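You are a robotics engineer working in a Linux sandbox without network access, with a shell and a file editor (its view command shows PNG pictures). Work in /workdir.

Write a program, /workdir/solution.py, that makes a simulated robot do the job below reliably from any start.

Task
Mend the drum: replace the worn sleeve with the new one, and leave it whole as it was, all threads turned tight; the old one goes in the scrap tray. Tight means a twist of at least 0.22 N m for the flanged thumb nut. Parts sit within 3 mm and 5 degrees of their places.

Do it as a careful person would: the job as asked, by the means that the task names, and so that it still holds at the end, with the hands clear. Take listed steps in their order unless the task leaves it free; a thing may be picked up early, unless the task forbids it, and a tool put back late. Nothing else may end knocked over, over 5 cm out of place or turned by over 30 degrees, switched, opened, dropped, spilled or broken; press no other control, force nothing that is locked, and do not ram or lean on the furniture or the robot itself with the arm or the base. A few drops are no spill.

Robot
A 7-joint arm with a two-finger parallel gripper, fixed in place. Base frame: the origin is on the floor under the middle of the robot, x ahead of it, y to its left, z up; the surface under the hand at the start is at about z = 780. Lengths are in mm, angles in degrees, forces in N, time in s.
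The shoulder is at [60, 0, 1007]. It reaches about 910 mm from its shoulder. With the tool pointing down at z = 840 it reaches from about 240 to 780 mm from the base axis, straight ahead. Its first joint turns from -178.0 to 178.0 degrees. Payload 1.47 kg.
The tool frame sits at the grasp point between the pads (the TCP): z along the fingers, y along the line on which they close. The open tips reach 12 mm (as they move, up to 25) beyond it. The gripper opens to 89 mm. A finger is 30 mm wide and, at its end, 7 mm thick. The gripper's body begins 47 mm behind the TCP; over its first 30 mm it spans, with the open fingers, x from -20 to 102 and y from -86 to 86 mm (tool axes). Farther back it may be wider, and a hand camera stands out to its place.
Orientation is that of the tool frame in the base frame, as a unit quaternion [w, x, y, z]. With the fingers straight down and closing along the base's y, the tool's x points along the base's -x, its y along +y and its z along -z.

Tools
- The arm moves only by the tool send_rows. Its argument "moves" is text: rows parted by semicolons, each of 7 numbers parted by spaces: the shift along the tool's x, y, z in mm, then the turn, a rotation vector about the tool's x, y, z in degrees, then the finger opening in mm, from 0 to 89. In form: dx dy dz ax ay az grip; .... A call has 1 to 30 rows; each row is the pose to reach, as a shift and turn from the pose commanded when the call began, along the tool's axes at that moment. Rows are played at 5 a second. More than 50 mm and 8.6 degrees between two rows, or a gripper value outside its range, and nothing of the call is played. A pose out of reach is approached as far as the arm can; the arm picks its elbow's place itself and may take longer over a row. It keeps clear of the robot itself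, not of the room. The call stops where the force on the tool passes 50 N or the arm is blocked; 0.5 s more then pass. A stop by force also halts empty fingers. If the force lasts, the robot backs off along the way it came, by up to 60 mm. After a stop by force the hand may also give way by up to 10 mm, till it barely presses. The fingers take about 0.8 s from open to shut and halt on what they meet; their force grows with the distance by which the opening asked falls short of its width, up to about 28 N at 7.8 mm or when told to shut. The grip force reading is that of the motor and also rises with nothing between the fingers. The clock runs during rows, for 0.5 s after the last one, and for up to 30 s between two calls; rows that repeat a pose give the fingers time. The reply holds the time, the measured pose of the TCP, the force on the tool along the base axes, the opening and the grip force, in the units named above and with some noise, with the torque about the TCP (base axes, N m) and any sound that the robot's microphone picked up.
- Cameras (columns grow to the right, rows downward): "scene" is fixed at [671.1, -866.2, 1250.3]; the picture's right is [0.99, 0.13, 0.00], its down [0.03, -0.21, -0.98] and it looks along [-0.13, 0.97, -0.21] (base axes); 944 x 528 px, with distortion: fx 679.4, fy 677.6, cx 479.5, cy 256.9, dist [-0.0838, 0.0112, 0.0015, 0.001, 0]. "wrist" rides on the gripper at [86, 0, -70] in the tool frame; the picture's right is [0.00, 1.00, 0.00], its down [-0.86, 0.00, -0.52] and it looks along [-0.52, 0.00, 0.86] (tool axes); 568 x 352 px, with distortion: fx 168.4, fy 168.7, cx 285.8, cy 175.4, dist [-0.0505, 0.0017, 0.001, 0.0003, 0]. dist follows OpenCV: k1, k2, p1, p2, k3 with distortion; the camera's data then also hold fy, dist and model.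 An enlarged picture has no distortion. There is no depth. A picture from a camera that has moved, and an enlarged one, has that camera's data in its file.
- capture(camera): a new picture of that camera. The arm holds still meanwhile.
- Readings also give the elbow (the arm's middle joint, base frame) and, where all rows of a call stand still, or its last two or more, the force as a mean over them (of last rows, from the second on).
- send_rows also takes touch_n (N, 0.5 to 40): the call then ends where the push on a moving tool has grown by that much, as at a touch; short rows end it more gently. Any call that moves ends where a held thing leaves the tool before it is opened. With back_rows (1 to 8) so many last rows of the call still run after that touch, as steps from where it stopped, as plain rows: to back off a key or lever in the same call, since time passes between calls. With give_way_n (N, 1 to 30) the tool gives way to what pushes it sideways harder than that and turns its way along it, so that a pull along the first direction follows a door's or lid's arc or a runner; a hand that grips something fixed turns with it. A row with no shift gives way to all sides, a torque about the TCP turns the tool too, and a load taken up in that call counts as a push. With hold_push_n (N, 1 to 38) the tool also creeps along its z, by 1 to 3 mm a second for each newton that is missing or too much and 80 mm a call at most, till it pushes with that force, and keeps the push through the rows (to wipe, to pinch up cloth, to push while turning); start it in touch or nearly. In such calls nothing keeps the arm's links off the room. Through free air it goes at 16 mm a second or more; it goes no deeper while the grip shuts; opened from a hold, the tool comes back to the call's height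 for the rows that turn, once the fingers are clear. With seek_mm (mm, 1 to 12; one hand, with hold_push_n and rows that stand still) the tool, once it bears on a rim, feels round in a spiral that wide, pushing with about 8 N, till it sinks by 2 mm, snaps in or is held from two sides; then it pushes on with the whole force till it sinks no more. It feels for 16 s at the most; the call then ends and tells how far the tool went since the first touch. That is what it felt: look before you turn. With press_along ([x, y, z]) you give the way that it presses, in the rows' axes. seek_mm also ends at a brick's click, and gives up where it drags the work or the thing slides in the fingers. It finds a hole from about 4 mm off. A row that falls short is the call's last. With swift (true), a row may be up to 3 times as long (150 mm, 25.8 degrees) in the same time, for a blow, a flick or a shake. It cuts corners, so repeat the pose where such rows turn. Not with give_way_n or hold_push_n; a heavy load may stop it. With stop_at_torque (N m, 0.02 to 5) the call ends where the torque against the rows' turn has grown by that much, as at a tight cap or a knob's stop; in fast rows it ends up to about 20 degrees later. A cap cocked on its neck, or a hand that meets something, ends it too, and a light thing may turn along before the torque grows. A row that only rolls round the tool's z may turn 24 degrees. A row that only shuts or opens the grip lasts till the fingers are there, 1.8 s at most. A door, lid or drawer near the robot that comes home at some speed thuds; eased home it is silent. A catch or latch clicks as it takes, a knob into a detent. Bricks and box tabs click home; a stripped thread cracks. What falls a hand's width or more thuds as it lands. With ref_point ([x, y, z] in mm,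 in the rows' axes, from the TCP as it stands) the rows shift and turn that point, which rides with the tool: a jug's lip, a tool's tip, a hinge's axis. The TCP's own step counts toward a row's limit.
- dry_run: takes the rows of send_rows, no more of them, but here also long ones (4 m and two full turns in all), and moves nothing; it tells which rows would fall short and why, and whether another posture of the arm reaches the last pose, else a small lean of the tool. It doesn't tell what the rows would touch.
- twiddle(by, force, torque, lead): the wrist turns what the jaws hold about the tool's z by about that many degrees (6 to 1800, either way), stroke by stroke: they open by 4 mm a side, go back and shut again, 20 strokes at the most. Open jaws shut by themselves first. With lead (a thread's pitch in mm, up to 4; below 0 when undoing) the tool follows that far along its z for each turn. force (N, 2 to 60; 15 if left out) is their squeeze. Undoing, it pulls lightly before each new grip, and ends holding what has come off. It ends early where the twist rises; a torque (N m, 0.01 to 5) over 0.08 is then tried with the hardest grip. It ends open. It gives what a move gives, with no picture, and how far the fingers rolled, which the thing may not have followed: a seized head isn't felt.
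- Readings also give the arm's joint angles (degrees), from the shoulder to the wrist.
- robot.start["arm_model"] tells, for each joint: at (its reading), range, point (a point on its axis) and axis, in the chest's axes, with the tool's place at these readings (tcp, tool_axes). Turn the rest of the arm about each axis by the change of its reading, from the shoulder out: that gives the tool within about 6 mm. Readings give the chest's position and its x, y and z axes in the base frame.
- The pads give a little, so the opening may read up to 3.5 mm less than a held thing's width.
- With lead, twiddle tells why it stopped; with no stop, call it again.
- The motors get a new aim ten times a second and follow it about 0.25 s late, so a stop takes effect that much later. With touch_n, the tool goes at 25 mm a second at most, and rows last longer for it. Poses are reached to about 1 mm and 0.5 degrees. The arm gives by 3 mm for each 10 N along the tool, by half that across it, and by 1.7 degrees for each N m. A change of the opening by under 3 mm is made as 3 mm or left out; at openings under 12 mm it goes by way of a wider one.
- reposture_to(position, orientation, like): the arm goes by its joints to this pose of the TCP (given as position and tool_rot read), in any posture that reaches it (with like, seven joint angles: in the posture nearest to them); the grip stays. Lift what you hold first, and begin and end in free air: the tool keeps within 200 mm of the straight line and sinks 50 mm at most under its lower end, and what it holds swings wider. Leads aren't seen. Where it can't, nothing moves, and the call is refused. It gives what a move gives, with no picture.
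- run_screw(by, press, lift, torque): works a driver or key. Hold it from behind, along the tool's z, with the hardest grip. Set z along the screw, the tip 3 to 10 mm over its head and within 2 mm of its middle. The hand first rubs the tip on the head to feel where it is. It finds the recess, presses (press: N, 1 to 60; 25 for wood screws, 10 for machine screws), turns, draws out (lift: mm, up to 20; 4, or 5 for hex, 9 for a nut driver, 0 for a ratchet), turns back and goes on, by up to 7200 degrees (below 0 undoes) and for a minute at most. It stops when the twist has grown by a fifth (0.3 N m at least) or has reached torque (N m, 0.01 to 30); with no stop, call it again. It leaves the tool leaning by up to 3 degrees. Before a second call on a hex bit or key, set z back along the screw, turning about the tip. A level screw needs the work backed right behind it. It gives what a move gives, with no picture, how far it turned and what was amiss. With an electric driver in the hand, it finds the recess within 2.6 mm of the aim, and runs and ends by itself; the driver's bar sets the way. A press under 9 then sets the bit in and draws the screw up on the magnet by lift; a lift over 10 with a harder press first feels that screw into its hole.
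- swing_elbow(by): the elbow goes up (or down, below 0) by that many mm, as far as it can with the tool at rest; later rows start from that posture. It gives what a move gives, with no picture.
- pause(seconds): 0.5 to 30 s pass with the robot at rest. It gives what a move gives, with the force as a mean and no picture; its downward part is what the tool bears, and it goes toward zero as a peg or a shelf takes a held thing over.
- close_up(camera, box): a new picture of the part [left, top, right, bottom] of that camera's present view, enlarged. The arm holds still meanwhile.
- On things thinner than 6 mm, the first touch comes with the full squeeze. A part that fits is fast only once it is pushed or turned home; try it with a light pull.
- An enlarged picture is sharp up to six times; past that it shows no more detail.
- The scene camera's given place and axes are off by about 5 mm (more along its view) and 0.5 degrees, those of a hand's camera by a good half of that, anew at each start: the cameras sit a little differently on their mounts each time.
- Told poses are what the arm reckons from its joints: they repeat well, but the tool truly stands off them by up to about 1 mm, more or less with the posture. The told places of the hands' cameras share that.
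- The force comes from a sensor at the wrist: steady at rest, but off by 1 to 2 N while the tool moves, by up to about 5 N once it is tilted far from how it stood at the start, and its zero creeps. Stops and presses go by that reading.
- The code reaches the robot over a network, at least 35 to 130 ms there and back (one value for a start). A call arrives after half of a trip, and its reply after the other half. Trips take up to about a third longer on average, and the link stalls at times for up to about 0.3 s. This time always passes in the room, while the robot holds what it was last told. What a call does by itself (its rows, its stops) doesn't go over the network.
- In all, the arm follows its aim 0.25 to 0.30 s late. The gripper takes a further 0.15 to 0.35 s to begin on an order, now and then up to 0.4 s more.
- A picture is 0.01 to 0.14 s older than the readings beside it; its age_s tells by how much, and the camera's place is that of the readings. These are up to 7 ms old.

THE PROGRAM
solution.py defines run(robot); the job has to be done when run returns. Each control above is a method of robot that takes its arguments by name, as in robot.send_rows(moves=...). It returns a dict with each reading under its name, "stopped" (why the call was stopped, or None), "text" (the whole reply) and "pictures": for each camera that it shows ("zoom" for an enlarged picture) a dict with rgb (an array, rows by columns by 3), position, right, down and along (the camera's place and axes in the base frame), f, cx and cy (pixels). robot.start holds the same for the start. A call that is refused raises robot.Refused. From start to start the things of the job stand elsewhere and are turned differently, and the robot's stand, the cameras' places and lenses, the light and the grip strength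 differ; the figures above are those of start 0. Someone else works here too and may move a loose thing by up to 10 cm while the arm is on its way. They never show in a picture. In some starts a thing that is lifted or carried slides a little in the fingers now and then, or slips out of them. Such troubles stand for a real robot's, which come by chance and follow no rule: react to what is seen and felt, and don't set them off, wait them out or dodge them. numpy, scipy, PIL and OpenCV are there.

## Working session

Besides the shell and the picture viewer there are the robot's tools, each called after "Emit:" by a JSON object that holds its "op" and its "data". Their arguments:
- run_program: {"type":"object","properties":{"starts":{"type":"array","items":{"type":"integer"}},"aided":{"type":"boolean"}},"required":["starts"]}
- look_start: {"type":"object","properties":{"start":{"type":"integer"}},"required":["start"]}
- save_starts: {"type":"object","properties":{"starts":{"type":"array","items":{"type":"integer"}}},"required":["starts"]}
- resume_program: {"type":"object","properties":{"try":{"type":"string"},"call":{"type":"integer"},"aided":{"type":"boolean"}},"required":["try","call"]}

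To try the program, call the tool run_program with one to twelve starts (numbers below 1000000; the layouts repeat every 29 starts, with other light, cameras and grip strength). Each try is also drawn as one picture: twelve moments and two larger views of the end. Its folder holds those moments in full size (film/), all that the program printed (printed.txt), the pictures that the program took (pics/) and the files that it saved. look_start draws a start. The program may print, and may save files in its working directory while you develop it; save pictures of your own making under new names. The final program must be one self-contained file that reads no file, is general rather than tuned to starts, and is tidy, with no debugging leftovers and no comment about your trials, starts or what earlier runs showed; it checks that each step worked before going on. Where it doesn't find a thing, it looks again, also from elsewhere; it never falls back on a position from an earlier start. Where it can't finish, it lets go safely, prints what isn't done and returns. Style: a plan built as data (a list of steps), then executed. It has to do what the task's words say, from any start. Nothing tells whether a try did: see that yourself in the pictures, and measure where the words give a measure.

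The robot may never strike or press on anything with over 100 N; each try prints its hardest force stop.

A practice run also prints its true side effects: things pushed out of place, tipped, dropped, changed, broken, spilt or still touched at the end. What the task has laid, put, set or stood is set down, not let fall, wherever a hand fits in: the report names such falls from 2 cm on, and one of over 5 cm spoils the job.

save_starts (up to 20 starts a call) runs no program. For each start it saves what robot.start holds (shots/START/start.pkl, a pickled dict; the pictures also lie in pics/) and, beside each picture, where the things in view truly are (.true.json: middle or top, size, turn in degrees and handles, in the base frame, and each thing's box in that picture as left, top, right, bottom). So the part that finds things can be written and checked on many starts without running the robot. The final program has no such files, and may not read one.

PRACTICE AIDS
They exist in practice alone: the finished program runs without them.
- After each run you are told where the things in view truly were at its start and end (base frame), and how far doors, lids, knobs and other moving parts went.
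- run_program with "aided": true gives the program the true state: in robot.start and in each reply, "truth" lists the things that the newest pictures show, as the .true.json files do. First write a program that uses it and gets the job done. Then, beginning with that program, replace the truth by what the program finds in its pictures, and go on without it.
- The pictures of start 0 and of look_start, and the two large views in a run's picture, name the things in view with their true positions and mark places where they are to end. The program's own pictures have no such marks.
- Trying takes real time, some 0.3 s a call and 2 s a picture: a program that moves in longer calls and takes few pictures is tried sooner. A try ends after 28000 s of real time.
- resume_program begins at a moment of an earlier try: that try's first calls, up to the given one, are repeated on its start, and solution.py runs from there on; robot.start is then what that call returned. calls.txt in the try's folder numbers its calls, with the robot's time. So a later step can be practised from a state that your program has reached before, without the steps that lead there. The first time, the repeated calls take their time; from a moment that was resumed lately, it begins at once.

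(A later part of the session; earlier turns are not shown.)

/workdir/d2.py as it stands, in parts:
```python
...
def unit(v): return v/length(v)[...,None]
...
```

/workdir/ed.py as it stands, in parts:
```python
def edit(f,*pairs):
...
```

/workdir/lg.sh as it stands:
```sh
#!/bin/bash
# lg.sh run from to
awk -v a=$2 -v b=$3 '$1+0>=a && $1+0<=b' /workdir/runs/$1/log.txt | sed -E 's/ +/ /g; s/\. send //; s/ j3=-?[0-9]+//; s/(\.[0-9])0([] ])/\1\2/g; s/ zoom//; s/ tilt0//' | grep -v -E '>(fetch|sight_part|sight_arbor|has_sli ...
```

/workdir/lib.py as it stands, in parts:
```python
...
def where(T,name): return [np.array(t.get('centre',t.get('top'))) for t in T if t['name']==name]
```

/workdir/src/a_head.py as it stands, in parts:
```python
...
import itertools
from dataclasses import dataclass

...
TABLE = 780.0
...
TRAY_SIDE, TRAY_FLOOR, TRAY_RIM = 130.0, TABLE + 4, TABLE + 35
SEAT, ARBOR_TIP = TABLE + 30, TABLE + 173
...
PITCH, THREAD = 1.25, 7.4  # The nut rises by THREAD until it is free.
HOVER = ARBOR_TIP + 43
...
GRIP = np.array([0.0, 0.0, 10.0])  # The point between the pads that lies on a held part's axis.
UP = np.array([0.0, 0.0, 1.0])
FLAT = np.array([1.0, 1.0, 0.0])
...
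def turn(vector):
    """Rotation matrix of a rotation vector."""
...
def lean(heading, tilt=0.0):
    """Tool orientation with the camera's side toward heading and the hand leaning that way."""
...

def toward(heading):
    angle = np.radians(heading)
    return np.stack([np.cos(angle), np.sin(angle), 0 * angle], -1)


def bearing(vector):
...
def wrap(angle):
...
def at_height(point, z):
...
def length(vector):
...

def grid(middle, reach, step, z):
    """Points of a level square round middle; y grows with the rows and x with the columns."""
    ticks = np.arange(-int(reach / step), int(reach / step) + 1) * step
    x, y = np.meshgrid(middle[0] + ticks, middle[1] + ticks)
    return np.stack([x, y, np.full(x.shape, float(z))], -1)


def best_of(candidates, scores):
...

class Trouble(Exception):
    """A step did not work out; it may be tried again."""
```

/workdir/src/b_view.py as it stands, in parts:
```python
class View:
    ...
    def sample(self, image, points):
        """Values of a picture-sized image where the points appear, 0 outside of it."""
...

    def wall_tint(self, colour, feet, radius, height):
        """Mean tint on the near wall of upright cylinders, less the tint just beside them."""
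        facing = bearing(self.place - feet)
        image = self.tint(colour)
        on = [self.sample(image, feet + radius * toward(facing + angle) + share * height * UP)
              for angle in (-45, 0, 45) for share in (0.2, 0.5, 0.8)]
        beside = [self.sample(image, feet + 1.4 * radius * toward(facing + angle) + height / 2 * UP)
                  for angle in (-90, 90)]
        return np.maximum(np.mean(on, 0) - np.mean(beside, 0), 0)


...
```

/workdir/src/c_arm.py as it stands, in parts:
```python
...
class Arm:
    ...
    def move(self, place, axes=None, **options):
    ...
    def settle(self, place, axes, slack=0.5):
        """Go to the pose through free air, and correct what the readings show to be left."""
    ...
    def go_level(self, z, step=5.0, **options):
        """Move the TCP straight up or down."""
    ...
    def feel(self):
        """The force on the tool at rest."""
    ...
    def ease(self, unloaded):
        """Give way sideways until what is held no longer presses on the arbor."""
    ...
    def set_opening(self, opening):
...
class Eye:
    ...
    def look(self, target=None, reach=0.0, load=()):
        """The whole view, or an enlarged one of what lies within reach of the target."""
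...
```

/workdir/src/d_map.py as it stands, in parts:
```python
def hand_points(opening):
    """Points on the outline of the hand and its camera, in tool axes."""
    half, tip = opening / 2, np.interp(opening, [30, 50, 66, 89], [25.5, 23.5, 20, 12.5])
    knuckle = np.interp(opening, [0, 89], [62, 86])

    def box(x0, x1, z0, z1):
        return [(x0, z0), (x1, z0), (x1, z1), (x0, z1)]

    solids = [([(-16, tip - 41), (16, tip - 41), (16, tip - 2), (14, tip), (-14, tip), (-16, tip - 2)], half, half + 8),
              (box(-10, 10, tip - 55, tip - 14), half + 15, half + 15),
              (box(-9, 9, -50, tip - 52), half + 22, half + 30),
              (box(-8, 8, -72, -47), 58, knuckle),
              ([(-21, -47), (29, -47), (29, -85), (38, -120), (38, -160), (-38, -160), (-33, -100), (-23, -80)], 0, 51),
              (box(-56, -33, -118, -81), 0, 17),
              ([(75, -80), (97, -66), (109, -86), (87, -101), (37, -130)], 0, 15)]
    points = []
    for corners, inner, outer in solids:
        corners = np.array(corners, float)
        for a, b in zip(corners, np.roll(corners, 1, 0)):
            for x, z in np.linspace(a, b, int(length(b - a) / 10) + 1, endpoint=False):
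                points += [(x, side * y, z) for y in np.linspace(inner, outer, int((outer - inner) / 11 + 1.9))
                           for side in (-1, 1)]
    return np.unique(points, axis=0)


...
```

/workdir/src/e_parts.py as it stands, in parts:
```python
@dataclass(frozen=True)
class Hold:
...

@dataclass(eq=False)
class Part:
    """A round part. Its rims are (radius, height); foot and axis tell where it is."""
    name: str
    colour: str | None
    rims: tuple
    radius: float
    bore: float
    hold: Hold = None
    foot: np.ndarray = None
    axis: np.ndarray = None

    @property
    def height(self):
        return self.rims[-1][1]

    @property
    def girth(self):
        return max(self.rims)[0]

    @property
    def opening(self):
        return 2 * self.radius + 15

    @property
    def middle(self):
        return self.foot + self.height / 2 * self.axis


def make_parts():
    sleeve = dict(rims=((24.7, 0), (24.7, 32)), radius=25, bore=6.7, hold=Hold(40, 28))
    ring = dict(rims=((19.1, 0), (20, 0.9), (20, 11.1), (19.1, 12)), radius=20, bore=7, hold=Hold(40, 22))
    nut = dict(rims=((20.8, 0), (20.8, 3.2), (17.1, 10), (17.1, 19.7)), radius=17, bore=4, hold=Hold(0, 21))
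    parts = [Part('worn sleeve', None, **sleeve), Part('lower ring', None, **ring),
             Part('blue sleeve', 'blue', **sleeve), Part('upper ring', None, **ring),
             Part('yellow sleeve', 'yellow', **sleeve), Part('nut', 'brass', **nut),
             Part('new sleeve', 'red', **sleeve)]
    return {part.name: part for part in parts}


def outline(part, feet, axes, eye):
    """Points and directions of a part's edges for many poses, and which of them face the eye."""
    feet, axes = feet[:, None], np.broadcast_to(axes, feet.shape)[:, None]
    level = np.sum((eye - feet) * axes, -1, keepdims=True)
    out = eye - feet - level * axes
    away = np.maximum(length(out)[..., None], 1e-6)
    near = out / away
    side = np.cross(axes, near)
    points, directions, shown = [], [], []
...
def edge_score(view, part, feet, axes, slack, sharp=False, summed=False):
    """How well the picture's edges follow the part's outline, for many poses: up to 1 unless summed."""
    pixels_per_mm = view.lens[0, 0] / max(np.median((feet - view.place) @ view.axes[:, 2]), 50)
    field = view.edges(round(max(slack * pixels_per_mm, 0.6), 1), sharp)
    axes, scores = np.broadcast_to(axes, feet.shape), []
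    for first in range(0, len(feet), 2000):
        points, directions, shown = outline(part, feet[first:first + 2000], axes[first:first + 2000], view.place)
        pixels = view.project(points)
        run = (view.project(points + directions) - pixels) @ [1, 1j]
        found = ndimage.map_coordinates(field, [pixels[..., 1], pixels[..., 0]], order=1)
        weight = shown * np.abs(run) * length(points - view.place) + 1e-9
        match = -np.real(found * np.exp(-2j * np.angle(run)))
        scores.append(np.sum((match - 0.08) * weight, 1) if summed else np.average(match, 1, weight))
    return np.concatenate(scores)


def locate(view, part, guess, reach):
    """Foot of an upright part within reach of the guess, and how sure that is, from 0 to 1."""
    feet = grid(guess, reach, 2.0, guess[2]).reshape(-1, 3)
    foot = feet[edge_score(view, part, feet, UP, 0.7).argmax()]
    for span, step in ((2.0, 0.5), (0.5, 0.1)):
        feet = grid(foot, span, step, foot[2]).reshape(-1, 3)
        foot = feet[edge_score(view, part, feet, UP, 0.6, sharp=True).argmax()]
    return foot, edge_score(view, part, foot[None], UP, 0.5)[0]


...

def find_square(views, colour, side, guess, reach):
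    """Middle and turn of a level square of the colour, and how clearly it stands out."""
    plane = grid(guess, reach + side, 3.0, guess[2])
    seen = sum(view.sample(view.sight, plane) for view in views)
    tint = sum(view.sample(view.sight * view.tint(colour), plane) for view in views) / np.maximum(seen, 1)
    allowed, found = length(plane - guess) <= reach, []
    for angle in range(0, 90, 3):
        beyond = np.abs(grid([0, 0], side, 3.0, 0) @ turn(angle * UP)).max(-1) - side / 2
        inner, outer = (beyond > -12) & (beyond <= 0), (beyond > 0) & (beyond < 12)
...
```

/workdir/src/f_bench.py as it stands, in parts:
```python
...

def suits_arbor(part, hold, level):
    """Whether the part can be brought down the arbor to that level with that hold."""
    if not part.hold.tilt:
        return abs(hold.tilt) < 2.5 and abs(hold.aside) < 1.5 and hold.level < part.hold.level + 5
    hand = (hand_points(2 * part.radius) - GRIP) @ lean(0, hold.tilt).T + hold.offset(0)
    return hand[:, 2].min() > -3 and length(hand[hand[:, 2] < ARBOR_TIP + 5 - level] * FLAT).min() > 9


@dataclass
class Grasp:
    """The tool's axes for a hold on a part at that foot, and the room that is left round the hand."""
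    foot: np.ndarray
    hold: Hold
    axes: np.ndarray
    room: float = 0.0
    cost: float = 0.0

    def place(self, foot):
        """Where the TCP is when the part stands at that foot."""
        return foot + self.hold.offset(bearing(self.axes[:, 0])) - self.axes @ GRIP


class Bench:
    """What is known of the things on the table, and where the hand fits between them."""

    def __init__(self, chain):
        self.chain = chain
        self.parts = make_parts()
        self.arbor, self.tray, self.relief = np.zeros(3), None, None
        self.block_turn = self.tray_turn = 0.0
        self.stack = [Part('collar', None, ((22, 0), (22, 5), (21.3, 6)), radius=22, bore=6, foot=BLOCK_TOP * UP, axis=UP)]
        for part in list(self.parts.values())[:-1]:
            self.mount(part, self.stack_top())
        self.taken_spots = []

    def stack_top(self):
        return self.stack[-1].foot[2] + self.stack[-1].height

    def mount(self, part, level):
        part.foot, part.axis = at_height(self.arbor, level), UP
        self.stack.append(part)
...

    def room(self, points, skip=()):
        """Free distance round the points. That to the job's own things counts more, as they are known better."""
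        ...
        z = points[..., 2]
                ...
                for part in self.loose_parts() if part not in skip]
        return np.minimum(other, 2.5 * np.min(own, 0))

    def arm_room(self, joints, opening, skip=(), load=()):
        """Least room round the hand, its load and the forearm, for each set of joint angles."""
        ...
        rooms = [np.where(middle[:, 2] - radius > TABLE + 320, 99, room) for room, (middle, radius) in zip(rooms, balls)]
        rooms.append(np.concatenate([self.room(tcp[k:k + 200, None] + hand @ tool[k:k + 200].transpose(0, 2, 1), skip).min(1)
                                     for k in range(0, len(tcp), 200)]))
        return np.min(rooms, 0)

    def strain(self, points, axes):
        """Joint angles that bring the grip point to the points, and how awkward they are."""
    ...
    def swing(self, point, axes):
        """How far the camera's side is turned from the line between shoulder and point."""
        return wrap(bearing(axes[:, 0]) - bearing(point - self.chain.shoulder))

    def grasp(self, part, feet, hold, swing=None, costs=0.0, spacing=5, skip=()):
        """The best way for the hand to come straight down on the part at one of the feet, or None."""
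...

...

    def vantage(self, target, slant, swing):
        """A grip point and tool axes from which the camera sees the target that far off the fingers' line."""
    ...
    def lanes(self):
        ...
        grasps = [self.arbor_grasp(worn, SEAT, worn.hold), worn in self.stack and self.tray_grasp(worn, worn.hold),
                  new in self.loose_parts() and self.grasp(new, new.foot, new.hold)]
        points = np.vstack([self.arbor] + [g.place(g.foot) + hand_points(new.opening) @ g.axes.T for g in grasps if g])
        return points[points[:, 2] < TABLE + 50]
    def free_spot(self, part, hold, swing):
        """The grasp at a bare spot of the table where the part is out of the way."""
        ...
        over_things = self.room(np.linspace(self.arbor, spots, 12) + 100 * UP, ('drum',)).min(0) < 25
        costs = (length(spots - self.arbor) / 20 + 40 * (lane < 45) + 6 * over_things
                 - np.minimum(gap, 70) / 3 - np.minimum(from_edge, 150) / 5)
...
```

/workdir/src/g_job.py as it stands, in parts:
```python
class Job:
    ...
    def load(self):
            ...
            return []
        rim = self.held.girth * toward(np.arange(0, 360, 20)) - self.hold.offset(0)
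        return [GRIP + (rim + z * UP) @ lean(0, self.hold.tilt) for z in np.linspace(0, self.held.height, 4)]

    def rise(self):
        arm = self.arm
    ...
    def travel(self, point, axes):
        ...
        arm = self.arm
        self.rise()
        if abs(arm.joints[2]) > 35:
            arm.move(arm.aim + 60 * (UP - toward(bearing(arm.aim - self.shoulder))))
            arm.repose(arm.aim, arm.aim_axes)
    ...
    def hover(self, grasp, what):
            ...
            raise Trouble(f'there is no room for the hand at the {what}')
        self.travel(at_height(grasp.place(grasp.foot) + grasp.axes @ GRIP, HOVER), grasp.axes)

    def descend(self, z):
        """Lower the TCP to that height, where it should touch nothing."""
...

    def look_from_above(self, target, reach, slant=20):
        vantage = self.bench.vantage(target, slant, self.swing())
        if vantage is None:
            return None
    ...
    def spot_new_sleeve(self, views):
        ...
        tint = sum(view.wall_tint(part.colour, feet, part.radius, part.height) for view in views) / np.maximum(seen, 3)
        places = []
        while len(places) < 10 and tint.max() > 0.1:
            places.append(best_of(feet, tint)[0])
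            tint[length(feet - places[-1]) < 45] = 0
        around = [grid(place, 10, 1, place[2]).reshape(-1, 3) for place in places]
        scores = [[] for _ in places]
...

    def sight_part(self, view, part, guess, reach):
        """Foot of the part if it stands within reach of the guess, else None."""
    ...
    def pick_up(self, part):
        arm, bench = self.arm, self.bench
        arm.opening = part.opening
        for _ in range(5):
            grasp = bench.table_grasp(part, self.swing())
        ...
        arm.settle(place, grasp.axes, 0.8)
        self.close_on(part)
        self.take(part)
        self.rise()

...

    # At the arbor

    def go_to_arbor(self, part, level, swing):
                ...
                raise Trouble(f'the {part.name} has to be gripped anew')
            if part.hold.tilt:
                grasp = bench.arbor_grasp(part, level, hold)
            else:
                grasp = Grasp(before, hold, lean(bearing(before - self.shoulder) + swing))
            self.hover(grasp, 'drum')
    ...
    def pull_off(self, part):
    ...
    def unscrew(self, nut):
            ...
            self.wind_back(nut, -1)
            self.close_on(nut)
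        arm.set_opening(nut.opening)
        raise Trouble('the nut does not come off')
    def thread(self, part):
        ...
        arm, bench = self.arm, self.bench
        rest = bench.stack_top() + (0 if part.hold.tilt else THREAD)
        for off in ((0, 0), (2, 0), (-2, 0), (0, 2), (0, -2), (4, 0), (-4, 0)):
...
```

```bash
cd /workdir && cat > /tmp/e.py <<'E'
from ed import edit
edit('src/a_head.py',
("def grid(middle,", '''def unit(vector):
    return vector / length(vector)[..., None]


def grid(middle,'''),
("class Trouble(", '''def peaks(places, scores, least, count):
    """The best places that score more than least and lie well apart."""
    found = []
    while len(found) < count and scores.max() > least:
        found.append(best_of(places, scores)[0])
        scores = scores * (length(places - found[-1]) > 45)
    return found


class Trouble('''))
edit('src/b_view.py',
(("    def wall_tint(", "        return np.maximum(np.mean(on"), '''    def wall_tint(self, colour, feet, radius, height, axis=UP):
        """Mean tint on the near wall of cylinders, less the tint just beside them."""
        side = radius * unit(np.cross(axis, self.place - feet))
        near, image = np.cross(side, axis), self.tint(colour)
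        on = [self.sample(image, feet + out + share * height * axis)
              for out in (0.7 * (near - side), near, 0.7 * (near + side)) for share in (0.2, 0.5, 0.8)]
        beside = [self.sample(image, feet + out * side + height / 2 * axis) for out in (-1.4, 1.4)]
'''))
edit('src/e_parts.py',
(("@dataclass(frozen=True)", "def outline("), '''@dataclass(eq=False)
class Hold:
    """How a part sits in the hand: its foot and its axis, in tool axes."""
    foot: np.ndarray
    axis: np.ndarray

    @classmethod
    def upright(cls, tilt, level):
        """The hand leans by tilt, and the grip point is on the part's axis, that far over its foot."""
        axis = UP @ lean(0, tilt)
        return cls(GRIP - level * axis, axis)

    @property
    def tilt(self):
        """The lean of the hand at which the part is upright."""
        return np.degrees(np.arctan2(-self.axis[0], -self.axis[2]))

    @property
    def by_faces(self):
        return abs(self.axis[1]) > 0.7


@dataclass(eq=False)
class Part:
    """A round part with rims of (radius, height).

    rests gives the angles from upright at which it lies still, each with the number of further grips that it then
    takes to stand it up. foot and axis tell where it is; axis is None while it is held or has to be looked for.
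    """
    name: str
    colour: str | None
    rims: tuple
    radius: float
    bore: float
    hold: Hold = None
    rests: dict = None
    threaded: bool = False
    foot: np.ndarray = None
    axis: np.ndarray = None

    @property
    def height(self):
        return self.rims[-1][1]

    @property
    def girth(self):
        return max(self.rims)[0]

    @property
    def middle(self):
        return self.foot + self.height / 2 * self.axis

    def span(self, hold):
        """The least and the greatest width that the fingers may meet."""
        return (self.height, self.height) if hold.by_faces else (2 * self.radius, 2 * self.girth)

    def opening(self, hold):
        return self.span(hold)[1] + 15

    def foot_level(self, axes):
        """How far the foot is above the part's lowest point."""
        return np.max([radius * length(axes * FLAT) - z * axes[..., 2] for radius, z in self.rims], 0)

    def resting_axes(self):
        axes = np.vstack([-lean(np.arange(5, 360, 15 if tip % 180 else 360), tip)[:, :, 2] for tip in self.rests])
        return axes if self.rests[180] else axes[axes @ [0, 1, 1] > 0]

    def centred(self, hold):
        """The hold once the closing fingers have brought the part into line with them."""
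        middle = (hold.foot + self.height / 2 * hold.axis) * [1, 0, 1]
        axis = unit(hold.axis * ([0, 1, 0] if hold.by_faces else [1, 0, 1]))
        if axis[2] > 0 and not self.rests[180]:
            axis = -axis
        return Hold(middle - self.height / 2 * axis, axis)


def make_parts():
    sleeve = dict(rims=((24.7, 0), (24.7, 32)), radius=25, bore=6.7,
                  hold=Hold.upright(40, 28), rests={0: 0, 90: 1, 180: 0})
    ring = dict(rims=((19.1, 0), (20, 0.9), (20, 11.1), (19.1, 12)), radius=20, bore=7,
                hold=Hold.upright(40, 22), rests={0: 0, 90: 1, 180: 0})
    nut = dict(rims=((20.8, 0), (20.8, 3.2), (17.1, 10), (17.1, 19.7)), radius=17, bore=4,
               hold=Hold.upright(0, 21), rests={0: 0, 106: 1, 180: 2}, threaded=True)
    parts = [Part('worn sleeve', None, **sleeve), Part('lower ring', None, **ring),
             Part('blue sleeve', 'blue', **sleeve), Part('upper ring', None, **ring),
             Part('yellow sleeve', 'yellow', **sleeve), Part('nut', 'brass', **nut),
             Part('new sleeve', 'red', **sleeve)]
    return {part.name: part for part in parts}


'''),
(("def locate(view", "def find_square("), '''def locate(view, part, guess, reach, axis=UP):
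    """Foot of a part with that axis within reach of the guess, and how sure that is, from 0 to 1."""
    feet = grid(guess, reach, 2.0, guess[2]).reshape(-1, 3)
    foot = feet[edge_score(view, part, feet, axis, 0.7).argmax()]
    for span, step in ((2.0, 0.5), (0.5, 0.1)):
        feet = grid(foot, span, step, foot[2]).reshape(-1, 3)
        foot = feet[edge_score(view, part, feet, axis, 0.6, sharp=True).argmax()]
    return foot, edge_score(view, part, foot[None], axis, 0.5)[0]


def locate_in_hand(view, part, foot, axis, across):
    """Foot and axis of a held part that may have slid between pads which lie across that direction."""
    pose, frame, middle = np.zeros(4), np.array([np.cross(across, axis), across, axis]), foot + part.height / 2 * axis
    for spans, counts, slack in (((10, 0, 12, 24), (11, 1, 25, 13), 0.6), ((3, 1, 1, 4), (9, 5, 7, 9), 0.35),
                                 ((0.8, 0.2, 0.3, 1.5), (7, 3, 5, 7), 0.25)):
        poses = pose + list(itertools.product(*(np.linspace(-s, s, n) for s, n in zip(spans, counts))))
        axes = turn(np.outer(poses[:, 3], across)) @ axis
        feet = middle + poses[:, :3] @ frame - part.height / 2 * axes
        likely = 1 - length(poses / [100, 1000, 150, 250])
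        best = (edge_score(view, part, feet, axes, slack, sharp=True, summed=True) * likely).argmax()
        pose = poses[best]
    return feet[best], axes[best], edge_score(view, part, feet[[best]], axes[best], 0.4)[0]


def resting_scores(views, part, places):
    """The part's middles if it lay over the places in each of its resting axes, and how well these fit."""
    axes = part.resting_axes()
    middles = places + (part.foot_level(axes) + part.height / 2 * axes[:, 2])[:, None, None] * UP
    return middles, np.mean([[edge_score(view, part, some - part.height / 2 * axis, axis, 1.5)
                              for some, axis in zip(middles, axes)] for view in views], 0)


def refine(views, part, middle, axis, leaning):
    """The best pose near the given one, as the length of outline that fits, the foot and the axis."""
    random = np.random.default_rng(0)
    for scale in np.geomspace(1, 0.06, 9):
        shifts, turns = random.normal(0, scale, (2, 300, 3))
        shifts[0] = turns[0] = 0
        middles = middle + shifts * [3, 3, 6 * leaning]
        axes = turn(12 * turns * [leaning, leaning, 1]) @ axis
        feet = middles - part.height / 2 * axes
        scores = np.mean([edge_score(view, part, feet, axes, max(1.5 * scale, 0.4), sharp=True, summed=True)
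                          for view in views], 0)
        middle, axis = middles[scores.argmax()], axes[scores.argmax()]
    return scores.max(), middle - part.height / 2 * axis, axis


def find_pose(views, part, places):
    """Foot and axis of a part that lies or leans over one of the places, and the length of outline that fits."""
    middles, scores = resting_scores(views, part, places)
    starts = [(middles[k, scores[k].argmax()], part.resting_axes()[k]) for k in np.argsort(-scores.max(1))[:5]]
    resting, leaning = (max((refine(views, part, *start, free) for start in starts), key=lambda fit: fit[0])
                        for free in (False, True))
    return leaning if leaning[0] > 1.45 * resting[0] else resting


def has_colour(views, part, foot, axis):
    """Whether the wall in that pose has the part's colour, or is plain if the part has none."""
    def tint(colour):
        return np.mean([view.wall_tint(colour, foot[None], part.radius, part.height, axis) for view in views])
    return tint(part.colour) > 0.05 if part.colour else max(map(tint, ('red', 'blue', 'yellow'))) < 0.15


'''),
("        scores.append(np.sum((match - 0.08) * weight, 1) if summed else np.average(match, 1, weight))",
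 "        scores.append(np.sum((match - 0.08) * weight, 1) if summed else np.average(match, 1, weight))"),
("shown * np.abs(run) * length(points - view.place) + 1e-9","shown * np.abs(run) * length(points - view.place) / view.lens[0, 0] + 1e-9"),
("for many poses: up to 1 unless summed.", "for many poses: a share, or a length if summed."))
edit('src/d_map.py',
('def hand_points(opening):\n    """Points on the outline of the hand and its camera, in tool axes."""\n    half, tip = opening / 2, np.interp(opening, [30, 50, 66, 89], [25.5, 23.5, 20, 12.5])',
 'def finger_tip(opening):\n    return np.interp(opening, [30, 50, 66, 89], [25.5, 23.5, 20, 12.5])\n\n\ndef hand_points(opening):\n    """Points on the outline of the hand and its camera, in tool axes."""\n    half, tip = opening / 2, finger_tip(opening)'))
edit('src/f_bench.py',
(("def suits_arbor(", "class Bench:"), '''def suits_arbor(part, hold, level):
    """Whether the part can be brought down the arbor to that level with that hold."""
    if hold.by_faces or not -10 < hold.tilt < 50:
        return False
    if part.threaded:
        return abs(hold.tilt) < 2.5 and np.all(np.abs(hold.foot - part.hold.foot) < [1.5, 1.5, 4])
    hand = (hand_points(2 * part.radius) - hold.foot) @ lean(0, hold.tilt).T
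    return hand[:, 2].min() > -3 and length(hand[hand[:, 2] < ARBOR_TIP + 5 - level] * FLAT).min() > 9


def clearance(part, hold, axes):
    """How far the finger tips are above the lowest point of the held part."""
    tip = finger_tip(part.span(hold)[0])
    corners = axes[..., 2, :] @ (np.array([[-14, 0, tip], [14, 0, tip]]) - hold.foot).T
    return corners.min(-1) + part.foot_level(axes @ hold.axis)


def landing(part, hold):
    """The hand's lean for setting the held part down, and the further grips that it then takes to stand it up."""
    tips = np.degrees(np.arccos(np.clip(LEANS[:, 2] @ hold.axis, -1, 1)))
    angles, grips = np.array(list(part.rests.items())).T[..., None]
    costs = grips + ((tips - angles) / 10) ** 2 + np.maximum(-clearance(part, hold, LEANS), 0) / 8 + np.abs(TILTS) / 1e4
    rest, best = np.unravel_index(costs.argmin(), costs.shape)
    return TILTS[best], grips[rest, 0]


@dataclass
class Grasp:
    """The tool's axes for a hold on a part at that foot, and the room that is left round the hand."""
    foot: np.ndarray
    hold: Hold
    axes: np.ndarray
    cost: float = 0.0
    room: float = 0.0

    def place(self, foot):
        """Where the TCP is when the part is at that foot."""
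        return foot - self.axes @ self.hold.foot

    @property
    def point(self):
        return self.place(self.foot) + self.axes @ GRIP


def makeshift_grasps(part):
    """All grasps on a loose part in any pose; they cost less if they are deep and soon get it upright."""
    line = np.arange(0.5, part.height)[:, None]
    for heading, tilt in itertools.product(bearing(part.axis) + np.arange(0, 360, 15), (40, 25, 10, 0, -15, -30, -50, -60)):
        axes = lean(heading, tilt)
        skew = np.degrees(np.arcsin(min(abs(part.axis @ axes[:, 1]), length(np.cross(part.axis, axes[:, 1])))))
        for lift, aside in itertools.product(range(0, 31, 3), range(-18, 19, 9)) if skew < 17 else ():
            place = part.middle + lift * UP + aside * toward(heading) - axes @ GRIP
            hold = Hold((part.foot - place) @ axes, part.axis @ axes)
            x, _, z = (hold.foot + line * hold.axis).T
            depth = np.sum((np.abs(x) < 14) & (z > -12) & (z < 22))
            if depth < 4 or clearance(part, hold, axes) < part.height / 4:
                continue
            held = part.centred(hold)
            last_tilt, grips = landing(part, held)
            if clearance(part, held, lean(0, last_tilt)) >= part.height / 4:
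                yield Grasp(part.foot, hold, axes, 15 + 70 * grips + skew + (150 + 2 * abs(aside)) / depth)


'''),
("    def room(self, points, skip=()):", "    def room(self, points, skip=(), slack=0):"),
("        return np.minimum(other, 2.5 * np.min(own, 0))", "        return np.minimum(other + slack, 2.5 * np.min(own, 0))"),
("    def arm_room(self, joints, opening, skip=(), load=()):", "    def arm_room(self, joints, opening, skip=(), load=(), slack=0):"),
(("        rooms.append(np.concatenate([self.room(tcp", "        return np.min(rooms, 0)"),
 "        rooms.append(self.room(tcp[:, None] + hand @ tool.transpose(0, 2, 1), skip, slack).min(1))\n"),
("        return wrap(bearing(axes[:, 0]) - bearing(point - self.chain.shoulder))", "        return wrap(bearing(axes[..., 0]) - bearing(point - self.chain.shoulder))"),
(("    def grasp(self, part, feet", "    def vantage("), '''    def all_round(self, foot, hold, tilt, cost=0.0, spacing=5):
        """Grasps at that foot from all sides."""
        headings = bearing(foot - self.chain.shoulder) + np.arange(-160, 161, spacing)
        return [Grasp(foot, hold, axes, cost) for axes in lean(headings, tilt)]

    def best_grasp(self, part, grasps, swing=None, skip=(), least_room=3, slack=0):
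        """Of the grasps the one that suits the arm and leaves room to come straight down, or None."""
        grasps, best = sorted(grasps, key=lambda grasp: grasp.cost), None
        for first in range(0, len(grasps), 250):
            some = grasps[first:first + 250]
            if best and best.cost < some[0].cost + 12:
                break
            points, axes = np.array([grasp.point for grasp in some]), np.array([grasp.axes for grasp in some])
            joints, costs = self.strain(points, axes)
            costs += self.strain(at_height(points, HOVER), axes)[1] + [grasp.cost for grasp in some]
            if swing is not None:
                costs += np.abs(self.swing(points, axes) - swing) / 35
            room = self.arm_room(joints, part.opening(some[0].hold), (part, *skip), slack=slack)
            costs += np.where(room > least_room, 600 / np.clip(room, 1, 50), np.inf)
            k = costs.argmin()
            if costs[k] < (best.cost if best else np.inf):
                best = replace(some[k], cost=costs[k], room=room[k] - slack)
        return best

    def arbor_grasp(self, part, level, hold):
        return self.best_grasp(part, self.all_round(at_height(self.arbor, level), hold, hold.tilt), skip=['drum'])

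    def tray_grasp(self, part, hold):
        tilt, grips = landing(part, hold)
        return None if grips else self.best_grasp(part, self.all_round(at_height(self.tray, TRAY_FLOOR), hold, tilt))

    def proper_grasp(self, part, swing=None):
        grasps = self.all_round(part.foot, part.hold, part.hold.tilt) if part.axis[2] > 0.995 else []
        return self.best_grasp(part, grasps, swing)

    def table_grasp(self, part, swing=None):
        """The grasp for a loose part: with its proper hold if it can be, else with any, and closer to other things."""
        proper = self.proper_grasp(part, swing)
        if proper and proper.room > 10:
            return proper
        grasps = list(makeshift_grasps(part)) + ([replace(proper, cost=0)] if proper else [])
        for slack, by_faces in itertools.product((0, 10, 25), (False, True)):
            best = self.best_grasp(part, [grasp for grasp in grasps if grasp.hold.by_faces == by_faces], swing, slack=slack)
            if best:
                return best
        return None

'''),
("self.grasp(new, new.foot, new.hold)]","self.proper_grasp(new)]"),
("hand_points(new.opening)", "hand_points(new.opening(new.hold))"),
(("        costs = (length(spots - self.arbor) / 20", None), '''        off_centre = np.maximum(np.abs(length((spots - self.chain.shoulder) * FLAT) - 500) - 100, 0)
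        costs = (length(spots - self.arbor) / 20 + 40 * (lane < 45) + 6 * over_things + off_centre / 10
                 - np.minimum(gap, 70) / 3 - np.minimum(from_edge, 150) / 5)
        tilt = landing(part, hold)[0]
        feet = spots + part.foot_level(lean(0, tilt) @ hold.axis) * UP
        grasps = [grasp for k in np.flatnonzero((gap > 45) & (from_edge > 65))
                  for grasp in self.all_round(feet[k], hold, tilt, costs[k], 20)]
        return self.best_grasp(part, grasps, swing, least_room=15)
'''))
edit('src/a_head.py',("import dataclass","import dataclass, replace"),
("def toward(heading):",'''TILTS = np.arange(-60, 43.1, 0.5)  # The leans at which the hand stays clear of the table.
LEANS = lean(0, TILTS)


def toward(heading):'''))
edit('src/g_job.py',
(("        rim = self.held.girth * toward", "    def rise("), '''        part, hold = self.held, self.hold
        rim = Rotation.align_vectors([hold.axis], [UP])[0].apply(part.girth * toward(np.arange(0, 360, 20)))
        return [hold.foot + rim + z * hold.axis for z in np.linspace(0, part.height, 4)]

'''),
("at_height(grasp.place(grasp.foot) + grasp.axes @ GRIP, HOVER)","at_height(grasp.point, HOVER)"),
(("    def look_from_above(", "        if vantage is None"), '''    def look_from_above(self, target, reach, slant=20, swing=None):
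        vantage = self.bench.vantage(target, slant, self.swing() if swing is None else swing)
'''),
(("        places = []\n        while len(places) < 10", "        around = "), "        places = peaks(feet, tint, 0.1, 10)\n"),
(("    def sight_part(", "    # At the arbor"), '''    def sight_part(self, part, reach):
        """Find a loose part within reach of where it was. If it is not there, it has to be looked for."""
        view = self.eye.look(part.middle, 45)
        foot, score = locate(view, part, part.foot, reach, part.axis)
        if score < 0.45 or not has_colour([view], part, foot, part.axis):
            part.axis = None
            raise Trouble(f'the {part.name} is not where it was')
        part.foot = foot

    def search(self, part):
        """Look for a part in any pose: on the arbor if it was lost there, then ever farther from its last place."""
        bench, last = self.bench, at_height(part.foot, TABLE)
        if length(last - bench.arbor) < 40 and self.is_on_arbor(part):
            return
        inspected = []
        for far, spacing in ((0, 360), (180, 60), (380, 30)):
            for station in last + far * toward(np.arange(0, 360, spacing)):
                places = bench.open_places(station, 150, 4, inspected)
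                view = len(places) > 500 and self.look_from_above(station, 150, 12)
                for place in peaks(places, resting_scores([view], part, places)[1].max(0), 0.5, 3) if view else ():
                    if self.inspect(part, place):
                        return
                    inspected.append(place)
        raise Trouble(f'the {part.name} is nowhere to be seen')

    def is_on_arbor(self, part):
        bench = self.bench
        feet = bench.arbor * FLAT + np.arange(bench.stack_top(), ARBOR_TIP + 1, 0.5)[:, None] * UP
        view = self.look_from_above(feet[0] + part.height * UP, 60, 35)
        if not view:
            return False
        foot = best_of(feet, edge_score(view, part, feet, UP, 0.7))[0]
        found = locate(view, part, foot, 2)[1] > 0.5 and has_colour([view], part, foot, UP)
        if found:
            bench.mount(part, foot[2])
        return found

    def inspect(self, part, place):
        """Look at the place from two sides, and note the part's pose if it is there."""
        views, places = [], self.bench.open_places(place, 15, 3)
        for swing in (self.swing(), -np.copysign(90, self.swing())):
            view = self.look_from_above(place + 15 * UP, 50, 25, swing)
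            if not view:
                return False
            views.append(view)
            fit, foot, axis = find_pose(views, part, places)
            if fit < 65 or not has_colour(views, part, foot, axis):
                return False
        part.foot, part.axis = foot, axis
        return True

    # Holding

    def close_on(self, part, hold):
        least, most = part.span(hold)
        self.arm.set_opening(least - 12)
        if not least - 5 < self.arm.width < most + 3:
            self.arm.set_opening(part.opening(hold))
            raise Trouble(f'the fingers did not get the {part.name}')

    def take(self, part):
        """Note that the gripped part is in the hand, and how it sits there."""
        if part in self.bench.stack:
            self.bench.stack.remove(part)
        self.held = part
        self.note_hold(part.foot, part.axis)
        part.axis = None

    def note_hold(self, foot, axis):
        self.hold = self.held.centred(Hold((foot - self.arm.place) @ self.arm.axes, axis @ self.arm.axes))

    def check_grip(self):
        arm, part = self.arm, self.held
        if part and 'left' in str(arm.stopped):
            arm.move(arm.aim, rest=5)
        if part and arm.width < arm.opening + 4:
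            self.held, part.foot = None, arm.place + arm.axes @ self.hold.foot
            raise Trouble(f'the {part.name} slipped out of the fingers')

    def has_slid(self):
        """Look at the held part, and note its new hold if it has slid or tipped in the fingers."""
        self.check_grip()
        arm, part = self.arm, self.held
        if self.hold.by_faces:
            return False
        expected, along = arm.place + arm.axes @ self.hold.foot, arm.axes @ self.hold.axis
        view = self.eye.look(expected + part.height / 2 * along, 38)
        foot, axis, score = locate_in_hand(view, part, expected, along, arm.axes[:, 1])
        slid = score > 0.5 and (length((foot - expected) * FLAT) > 3 or abs(foot - expected)[2] > 2
                                or length(axis - along) > np.radians(2))
        if slid:
            self.note_hold(foot, axis)
        return slid

    def let_go(self):
        part, self.held = self.held, None
        self.arm.set_opening(part.opening(self.hold))
        self.rise()

    def fetch(self, part):
        """Get the part into the hand from wherever it is."""
        if self.held is part:
            return
        if part.axis is None:
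            self.search(part)
        if part in self.bench.stack:
            self.pull_off(part)
        else:
            self.pick_up(part)

    def pick_up(self, part):
        arm, bench = self.arm, self.bench
        for _ in range(5):
            grasp = bench.table_grasp(part, self.swing())
            if grasp is None:
                part.axis = None
                raise Trouble(f'there is no room for the hand at the {part.name}')
            self.rise()
            arm.opening = part.opening(grasp.hold)
            self.hover(grasp, part.name)
            self.descend(grasp.place(part.foot)[2] + 75)
            arm.feel()
            self.sight_part(part, 20)
            if length(part.foot - grasp.foot) < max(grasp.room / 3, 2.5):
                break
        else:
            raise Trouble(f'the hand does not get at the {part.name}')
        place = grasp.place(part.foot)
        arm.move(at_height(place, arm.aim[2]))
        self.descend(place[2] + 2 * part.foot_level(part.axis) + part.height * part.axis[2] + 3)
        arm.settle(at_height(place, arm.aim[2]), grasp.axes, 1.5)
        self.descend(place[2])
        arm.settle(place, grasp.axes, 0.8)
        self.close_on(part, grasp.hold)
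        self.take(part)
        self.rise()

    def set_down(self, choose, what):
        """Set the held part down where choose() tells, and see that it stands there."""
        arm, part = self.arm, self.held
        for _ in range(3):
            grasp = choose()
            self.hover(grasp, what)
            if not self.has_slid():
                break
        level = grasp.place(grasp.foot)[2] - min(clearance(part, grasp.hold, grasp.axes), 0)
        self.bench.taken_spots.append(grasp.foot)
        self.descend(level + 12)
        if arm.go_level(level - 7, 1.5, touch_n=3):
            raise Trouble(f'the {part.name} found no ground at the {what}')
        self.check_grip()
        self.bench.taken_spots.pop()
        part.foot = grasp.foot
        self.let_go()
        if not landing(part, self.hold)[1]:
            part.axis = UP
            self.sight_part(part, 12)

    def put_aside(self):
        self.set_down(lambda: self.bench.free_spot(self.held, self.hold, self.swing()), 'table')

'''),
("            if part.hold.tilt:\n                grasp = bench.arbor_grasp(part, level, hold)\n            else:\n                grasp = Grasp(before, hold, lean(bearing(before - self.shoulder) + swing))",
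 "            if part.threaded:\n                grasp = Grasp(before, hold, lean(bearing(before - self.shoulder) + swing))\n            else:\n                grasp = bench.arbor_grasp(part, level, hold)"),
("        arm.opening = part.opening\n        grasp = self.go_to_arbor", "        self.rise()\n        arm.opening = part.opening(part.hold)\n        grasp = self.go_to_arbor"),
("        self.close_on(part)\n        arm.ease(self.unloaded)\n        if not part.hold.tilt:", "        self.close_on(part, part.hold)\n        arm.ease(self.unloaded)\n        if part.threaded:"),
("arm.set_opening(nut.opening)","arm.set_opening(nut.opening(nut.hold))"),
("(0 if part.hold.tilt else THREAD)","THREAD * part.threaded"),
)
s=open('src/g_job.py').read().replace("self.close_on(nut)","self.close_on(nut, nut.hold)"); open('src/g_job.py','w').write(s)
E
PYTHONPATH=. python3 /tmp/e.py && ./build.sh dev; python3 -c "import scipy;print(scipy.__version__)"; ./lg.sh 011_start9 185 262; ./lg.sh 020_start4 248 258
```

```text
1577 solution.py
1.16.1
 188.0 #96 21 touch=6 [11.1 -615.5 932.4] F [0.1 0.2 0.3] T0.01 w22.1 in row 15: the held thing left the tool thud
 188.0 #96 TROUBLE the nut slipped out of the fingers
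 188.0 #96 >lay_aside nut
 188.0 #96 >pick_up nut
 188.0 #96 >hover G([11.1 -615.5 780.0]H0.0/21.0/0.0 h25 room63 c12) nut
 189.5 #97 4 [10.9 -615.3 1005.5] F [0.1 0.2 0.1] T0.01 w49.3 
 190.9 #98 3 [11.1 -615.5 1005.9] F [0.1 0.2 0.4] T0.0 w49.3 
 195.7 #99 21 touch=6 [10.9 -615.5 905.3] F [0.2 0.3 0.4] T0.01 w49.3 
 197.2 #100 4 touch=6 [11.1 -615.7 885.7] F [0.1 0.3 0.4] T0.01 w49.3 
 198.4 #101 3 [11.1 -615.9 886.1] F [0.04 0.2 0.42] T0.01 w49.3 
 198.4 #102 PIC 25 flanged thumb nut [12.0, -615.0, 790.0] hand[1.5 -0.1 96.1]
 198.4 #102 <locate nut ([11.4 -615.2 780.0] 0.75)
 199.7 #103 1 [11.1 -615.9 886.0] F [0.1 0.2 0.5] T0.01 w49.3 
 202.6 #104 11 touch=6 [12.2 -614.9 833.7] F [0.2 0.1 0.5] T0.0 w49.3 
 203.8 #105 3 [12.2 -615.0 834.0] F [0.11 0.17 0.38] T0.01 w49.3 
 205.5 #106 5 touch=6 [11.8 -614.9 811.2] F [0.3 0.3 0.5] T0.02 w49.3 
 206.8 #107 3 [11.8 -614.8 811.1] F [0.16 0.28 0.5] T0.01 w49.3 
 208.0 #108 1 [11.9 -614.8 811.1] F [0.19 0.25 0.52] T0.01 w31.6 
 208.0 #108 H0.2/21.1/0.6
 210.5 #109 9 [11.5 -615.5 1005.6] F [0.1 0.1 -1.1] T0.0 w31.6 
 210.5 #109 >set_down . table
 210.5 #109 >hover G([10.5 -616.1 780.0]H0.2/21.1/0.6 h25 room63 c-33) table
 212.8 #110 3 [11.5 -615.7 1006.0] F [0.2 0.2 -0.7] T0.0 w31.6 
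 212.8 #111 PIC 26 flanged thumb nut [11.0, -616.0, 985.0] hand[-0.5 0.1 21.0]
 212.8 #111 <locate_in_hand nut ([9.6 -616.3 974.2] 0.5 0.63)
 212.8 #111 <has_slid False
 218.7 #112 21 touch=6 [10.7 -615.9 901.3] F [0.1 0.2 -0.8] T0.01 w31.6 
 222.6 #113 16 touch=6 [11.1 -616.0 823.1] F [0.1 0.2 -0.9] T0.02 w31.6 
 225.4 #114 13 touch=3 [11.1 -616.5 811.3] F [0.1 -0.1 0.7] T0.01 w31.6 in row 11: touch
 225.4 #114 >let_go [10.5 -616.1 780.0]
 226.7 #115 1 [11.1 -616.5 811.3] F [0.08 0.04 0.42] T0.01 w48.7 
 229.3 #116 9 [11.2 -615.3 1006.1] F [0.0 0.1 0.8] T0.01 w48.7 
 229.3 #116 >lay_aside yellow sleeve
 229.3 #116 >pull_off yellow sleeve
 229.3 #116 >go_to_arbor yellow sleeve 898.0 -144.00
 229.3 #116 >hover G([180.5 -595.8 898.0]H40.0/28.0/0.0 h-159 room53 c12) drum
 234.5 #117 21 [135.2 -601.8 1005.3] F [-0.3 -0.2 0.6] T0.02 w64.7 
 236.8 #118 8 [174.6 -597.7 1003.4] F [0.1 -0.1 0.5] T0.03 w64.7 
 236.8 #119 <locate yellow sleeve ([180.2 -596.1 898.0] 0.76)
 238.3 #120 3 [173.9 -597.9 1003.6] F [0.15 -0.17 0.56] T0.03 w64.7 
 242.0 #121 15 touch=6 [173.9 -598.2 933.9] F [0.2 -0.1 0.6] T0.03 w64.7 
 243.2 #122 3 [174.0 -598.1 934.0] F [0.09 -0.11 0.6] T0.02 w64.7 
 244.7 #123 1 [173.9 -598.2 934.3] F [0.09 -0.34 0.87] T0.01 w47.9 
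 245.9 #124 3 [173.8 -598.2 934.3] F [0.1 -0.9 1.5] T0.01 w47.9 
 245.9 #124 H40.2/28.7/0.3
 249.6 #125 15 touch=7 [174.3 -598.0 1003.7] F [0.1 -0.1 -0.1] T0.03 w47.9 
 249.6 #125 >set_down . table
 249.6 #125 >hover G([35.5 -516.1 780.0]H40.2/28.7/0.3 h-153 room55 c-30) table
 252.4 #126 5 [29.7 -518.4 1003.4] F [0.0 -0.1 0.5] T0.02 w38.1 in row 5: the held thing left the tool thud
 252.4 #126 TROUBLE the arm was stopped on its way: stopped in row 5: the held thing left the tool; the commanded pose is now the measured one
 252.4 #126 >lay_aside yellow sleeve
 252.4 #126 >pick_up yellow sleeve
 252.4 #126 >hover G([29.7 -518.4 780.0]H40.0/28.0/0.0 h-153 room60 c12) yellow sleeve
 253.8 #127 3 [24.2 -521.1 1003.5] F [0.1 0.0 0.5] T0.01 w64.7 
 258.6 #128 21 touch=6 [24.1 -521.7 900.3] F [0.2 -0.1 0.5] T0.04 w64.7 
 259.7 #129 2 touch=6 [24.0 -521.4 890.5] F [0.2 -0.1 0.5] T0.03 w64.7 
 260.9 #130 3 [24.2 -521.4 890.5] F [0.16 -0.12 0.45] T0.04 w64.7 
 260.9 #131 PIC 28 yellow sleeve [87.0, -463.0, 796.0] tilt180 hand[-1.9 24.2 125.3]
 260.9 #131 <locate yellow sleeve ([48.5 -497.9 780.0] 0.24)
 260.9 #131 >search yellow sleeve
 248.1 #130 3 [656.3 99.3 810.4] F [0.15 0.13 0.13] T0.0 w49.1 
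 249.5 #131 1 [656.3 99.3 810.4] F [0.02 0.15 0.22] T0.0 w31.7 
 249.5 #131 H-0.2/20.4/-0.1
 251.8 #132 9 [656.0 99.2 990.9] F [0.2 0.4 -0.1] T0.0 w22.4 in row 9: the held thing left the tool thud
 251.8 #132 >thread nut
 251.8 #132 >go_to_arbor nut 937.3 144.00
 251.8 #132 >hover G([551.6 18.8 780.0]H-0.2/20.4/-0.1 h146 room0 c0) drum
 252.8 #133 2 [656.0 99.2 1005.9] F [-0.2 0.4 0.3] T0.0 w22.4 
 255.8 #134 12 [551.0 18.2 1006.0] F [0.1 0.0 -0.3] T0.0 w22.4 
 255.8 #135 <locate upper ring ([552.3 18.9 886.0] 0.77)
 255.8 #135 TROUBLE the nut slipped out of the fingers
 255.8 #135 >pick_up nut
 255.8 #135 >search nut
```

```bash
cd /workdir && ./lg.sh 021_start28 72 96 130; echo; ./lg.sh 021_start14 84 93 130
```

```text
 74.1 #49 21 touch=6 [640.0 308.5 900.3] F [0.2 0.3 -0.6] T0.01 w64.9 
 75.1 #50 2 touch=6 [640.3 308.4 890.6] F [0.5 0.4 -0.5] T0.03 w64.9 
 76.3 #51 3 [640.3 308.5 890.9] F [0.45 0.41 -0.47] T0.03 w64.9 
 76.3 #52 PIC 23 new sleeve [641.0, 312.0, 796.0] hand[58.7 0.8 74.7]
 76.3 #52 <locate new sleeve ([640.8 311.5 780.0] 0.92)
 77.3 #53 1 [639.3 306.0 891.1] F [0.4 0.3 -0.6] T0.02 w64.9 
 79.7 #54 9 touch=6 [639.4 306.2 851.1] F [0.5 0.4 -0.5] T0.03 w64.9 
 80.9 #55 3 [639.0 306.4 851.0] F [0.5 0.34 -0.72] T0.03 w64.9 
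 83.1 #56 8 touch=6 [638.9 305.8 815.5] F [0.3 0.4 -0.6] T0.01 w64.9 
 84.3 #57 3 [638.9 305.8 815.9] F [0.19 0.31 -0.63] T0.01 w64.9 
 85.7 #58 1 [638.9 305.8 815.9] F [0.17 0.32 -0.66] T0.0 w38.0 
 86.9 #59 1 [638.9 305.8 815.9] F [0.17 0.34 -0.67] T0.01 w64.9 
 86.9 #59 TROUBLE the fingers did not get the new sleeve
 86.9 #59 >pick_up new sleeve
 86.9 #59 >hover G([640.8 311.5 780.0]H40.0/28.0/0.0 h-112 room34 c19) new sleeve
 89.4 #60 9 [638.6 306.1 1004.2] F [0.3 0.6 -0.7] T0.0 w64.9 
 90.6 #61 3 [638.7 306.0 1004.0] F [0.3 0.6 -0.8] T0.01 w64.9 
 95.4 #62 21 touch=6 [639.2 305.8 900.8] F [0.3 0.4 -0.5] T0.02 w64.9 

 84.7 #58 3 [677.8 19.6 815.3] F [0.06 -0.29 -0.06] T0.01 w64.7 
 86.0 #59 1 [677.7 19.5 815.5] F [-0.21 -0.32 0.29] T0.03 w48.0 
 86.0 #59 H39.9/27.8/0.5
 88.3 #60 9 [677.0 19.7 1003.4] F [0.0 -0.1 -0.6] T0.01 w48.0 
 88.3 #60 >hover G([653.0 2.5 780.0]H39.9/27.8/0.5 h-120 room72 c-34) x
 90.4 #61 4 [648.8 -3.9 1003.1] F [0.0 -0.4 -0.4] T0.01 w37.8 in row 4: the held thing left the tool thud
 92.2 #62 6 [648.8 -4.0 1003.2] F [0.0 -0.38 -0.29] T0.0 w37.8 
 92.2 #62 TROUBLE the new sleeve slipped out of the fingers
```

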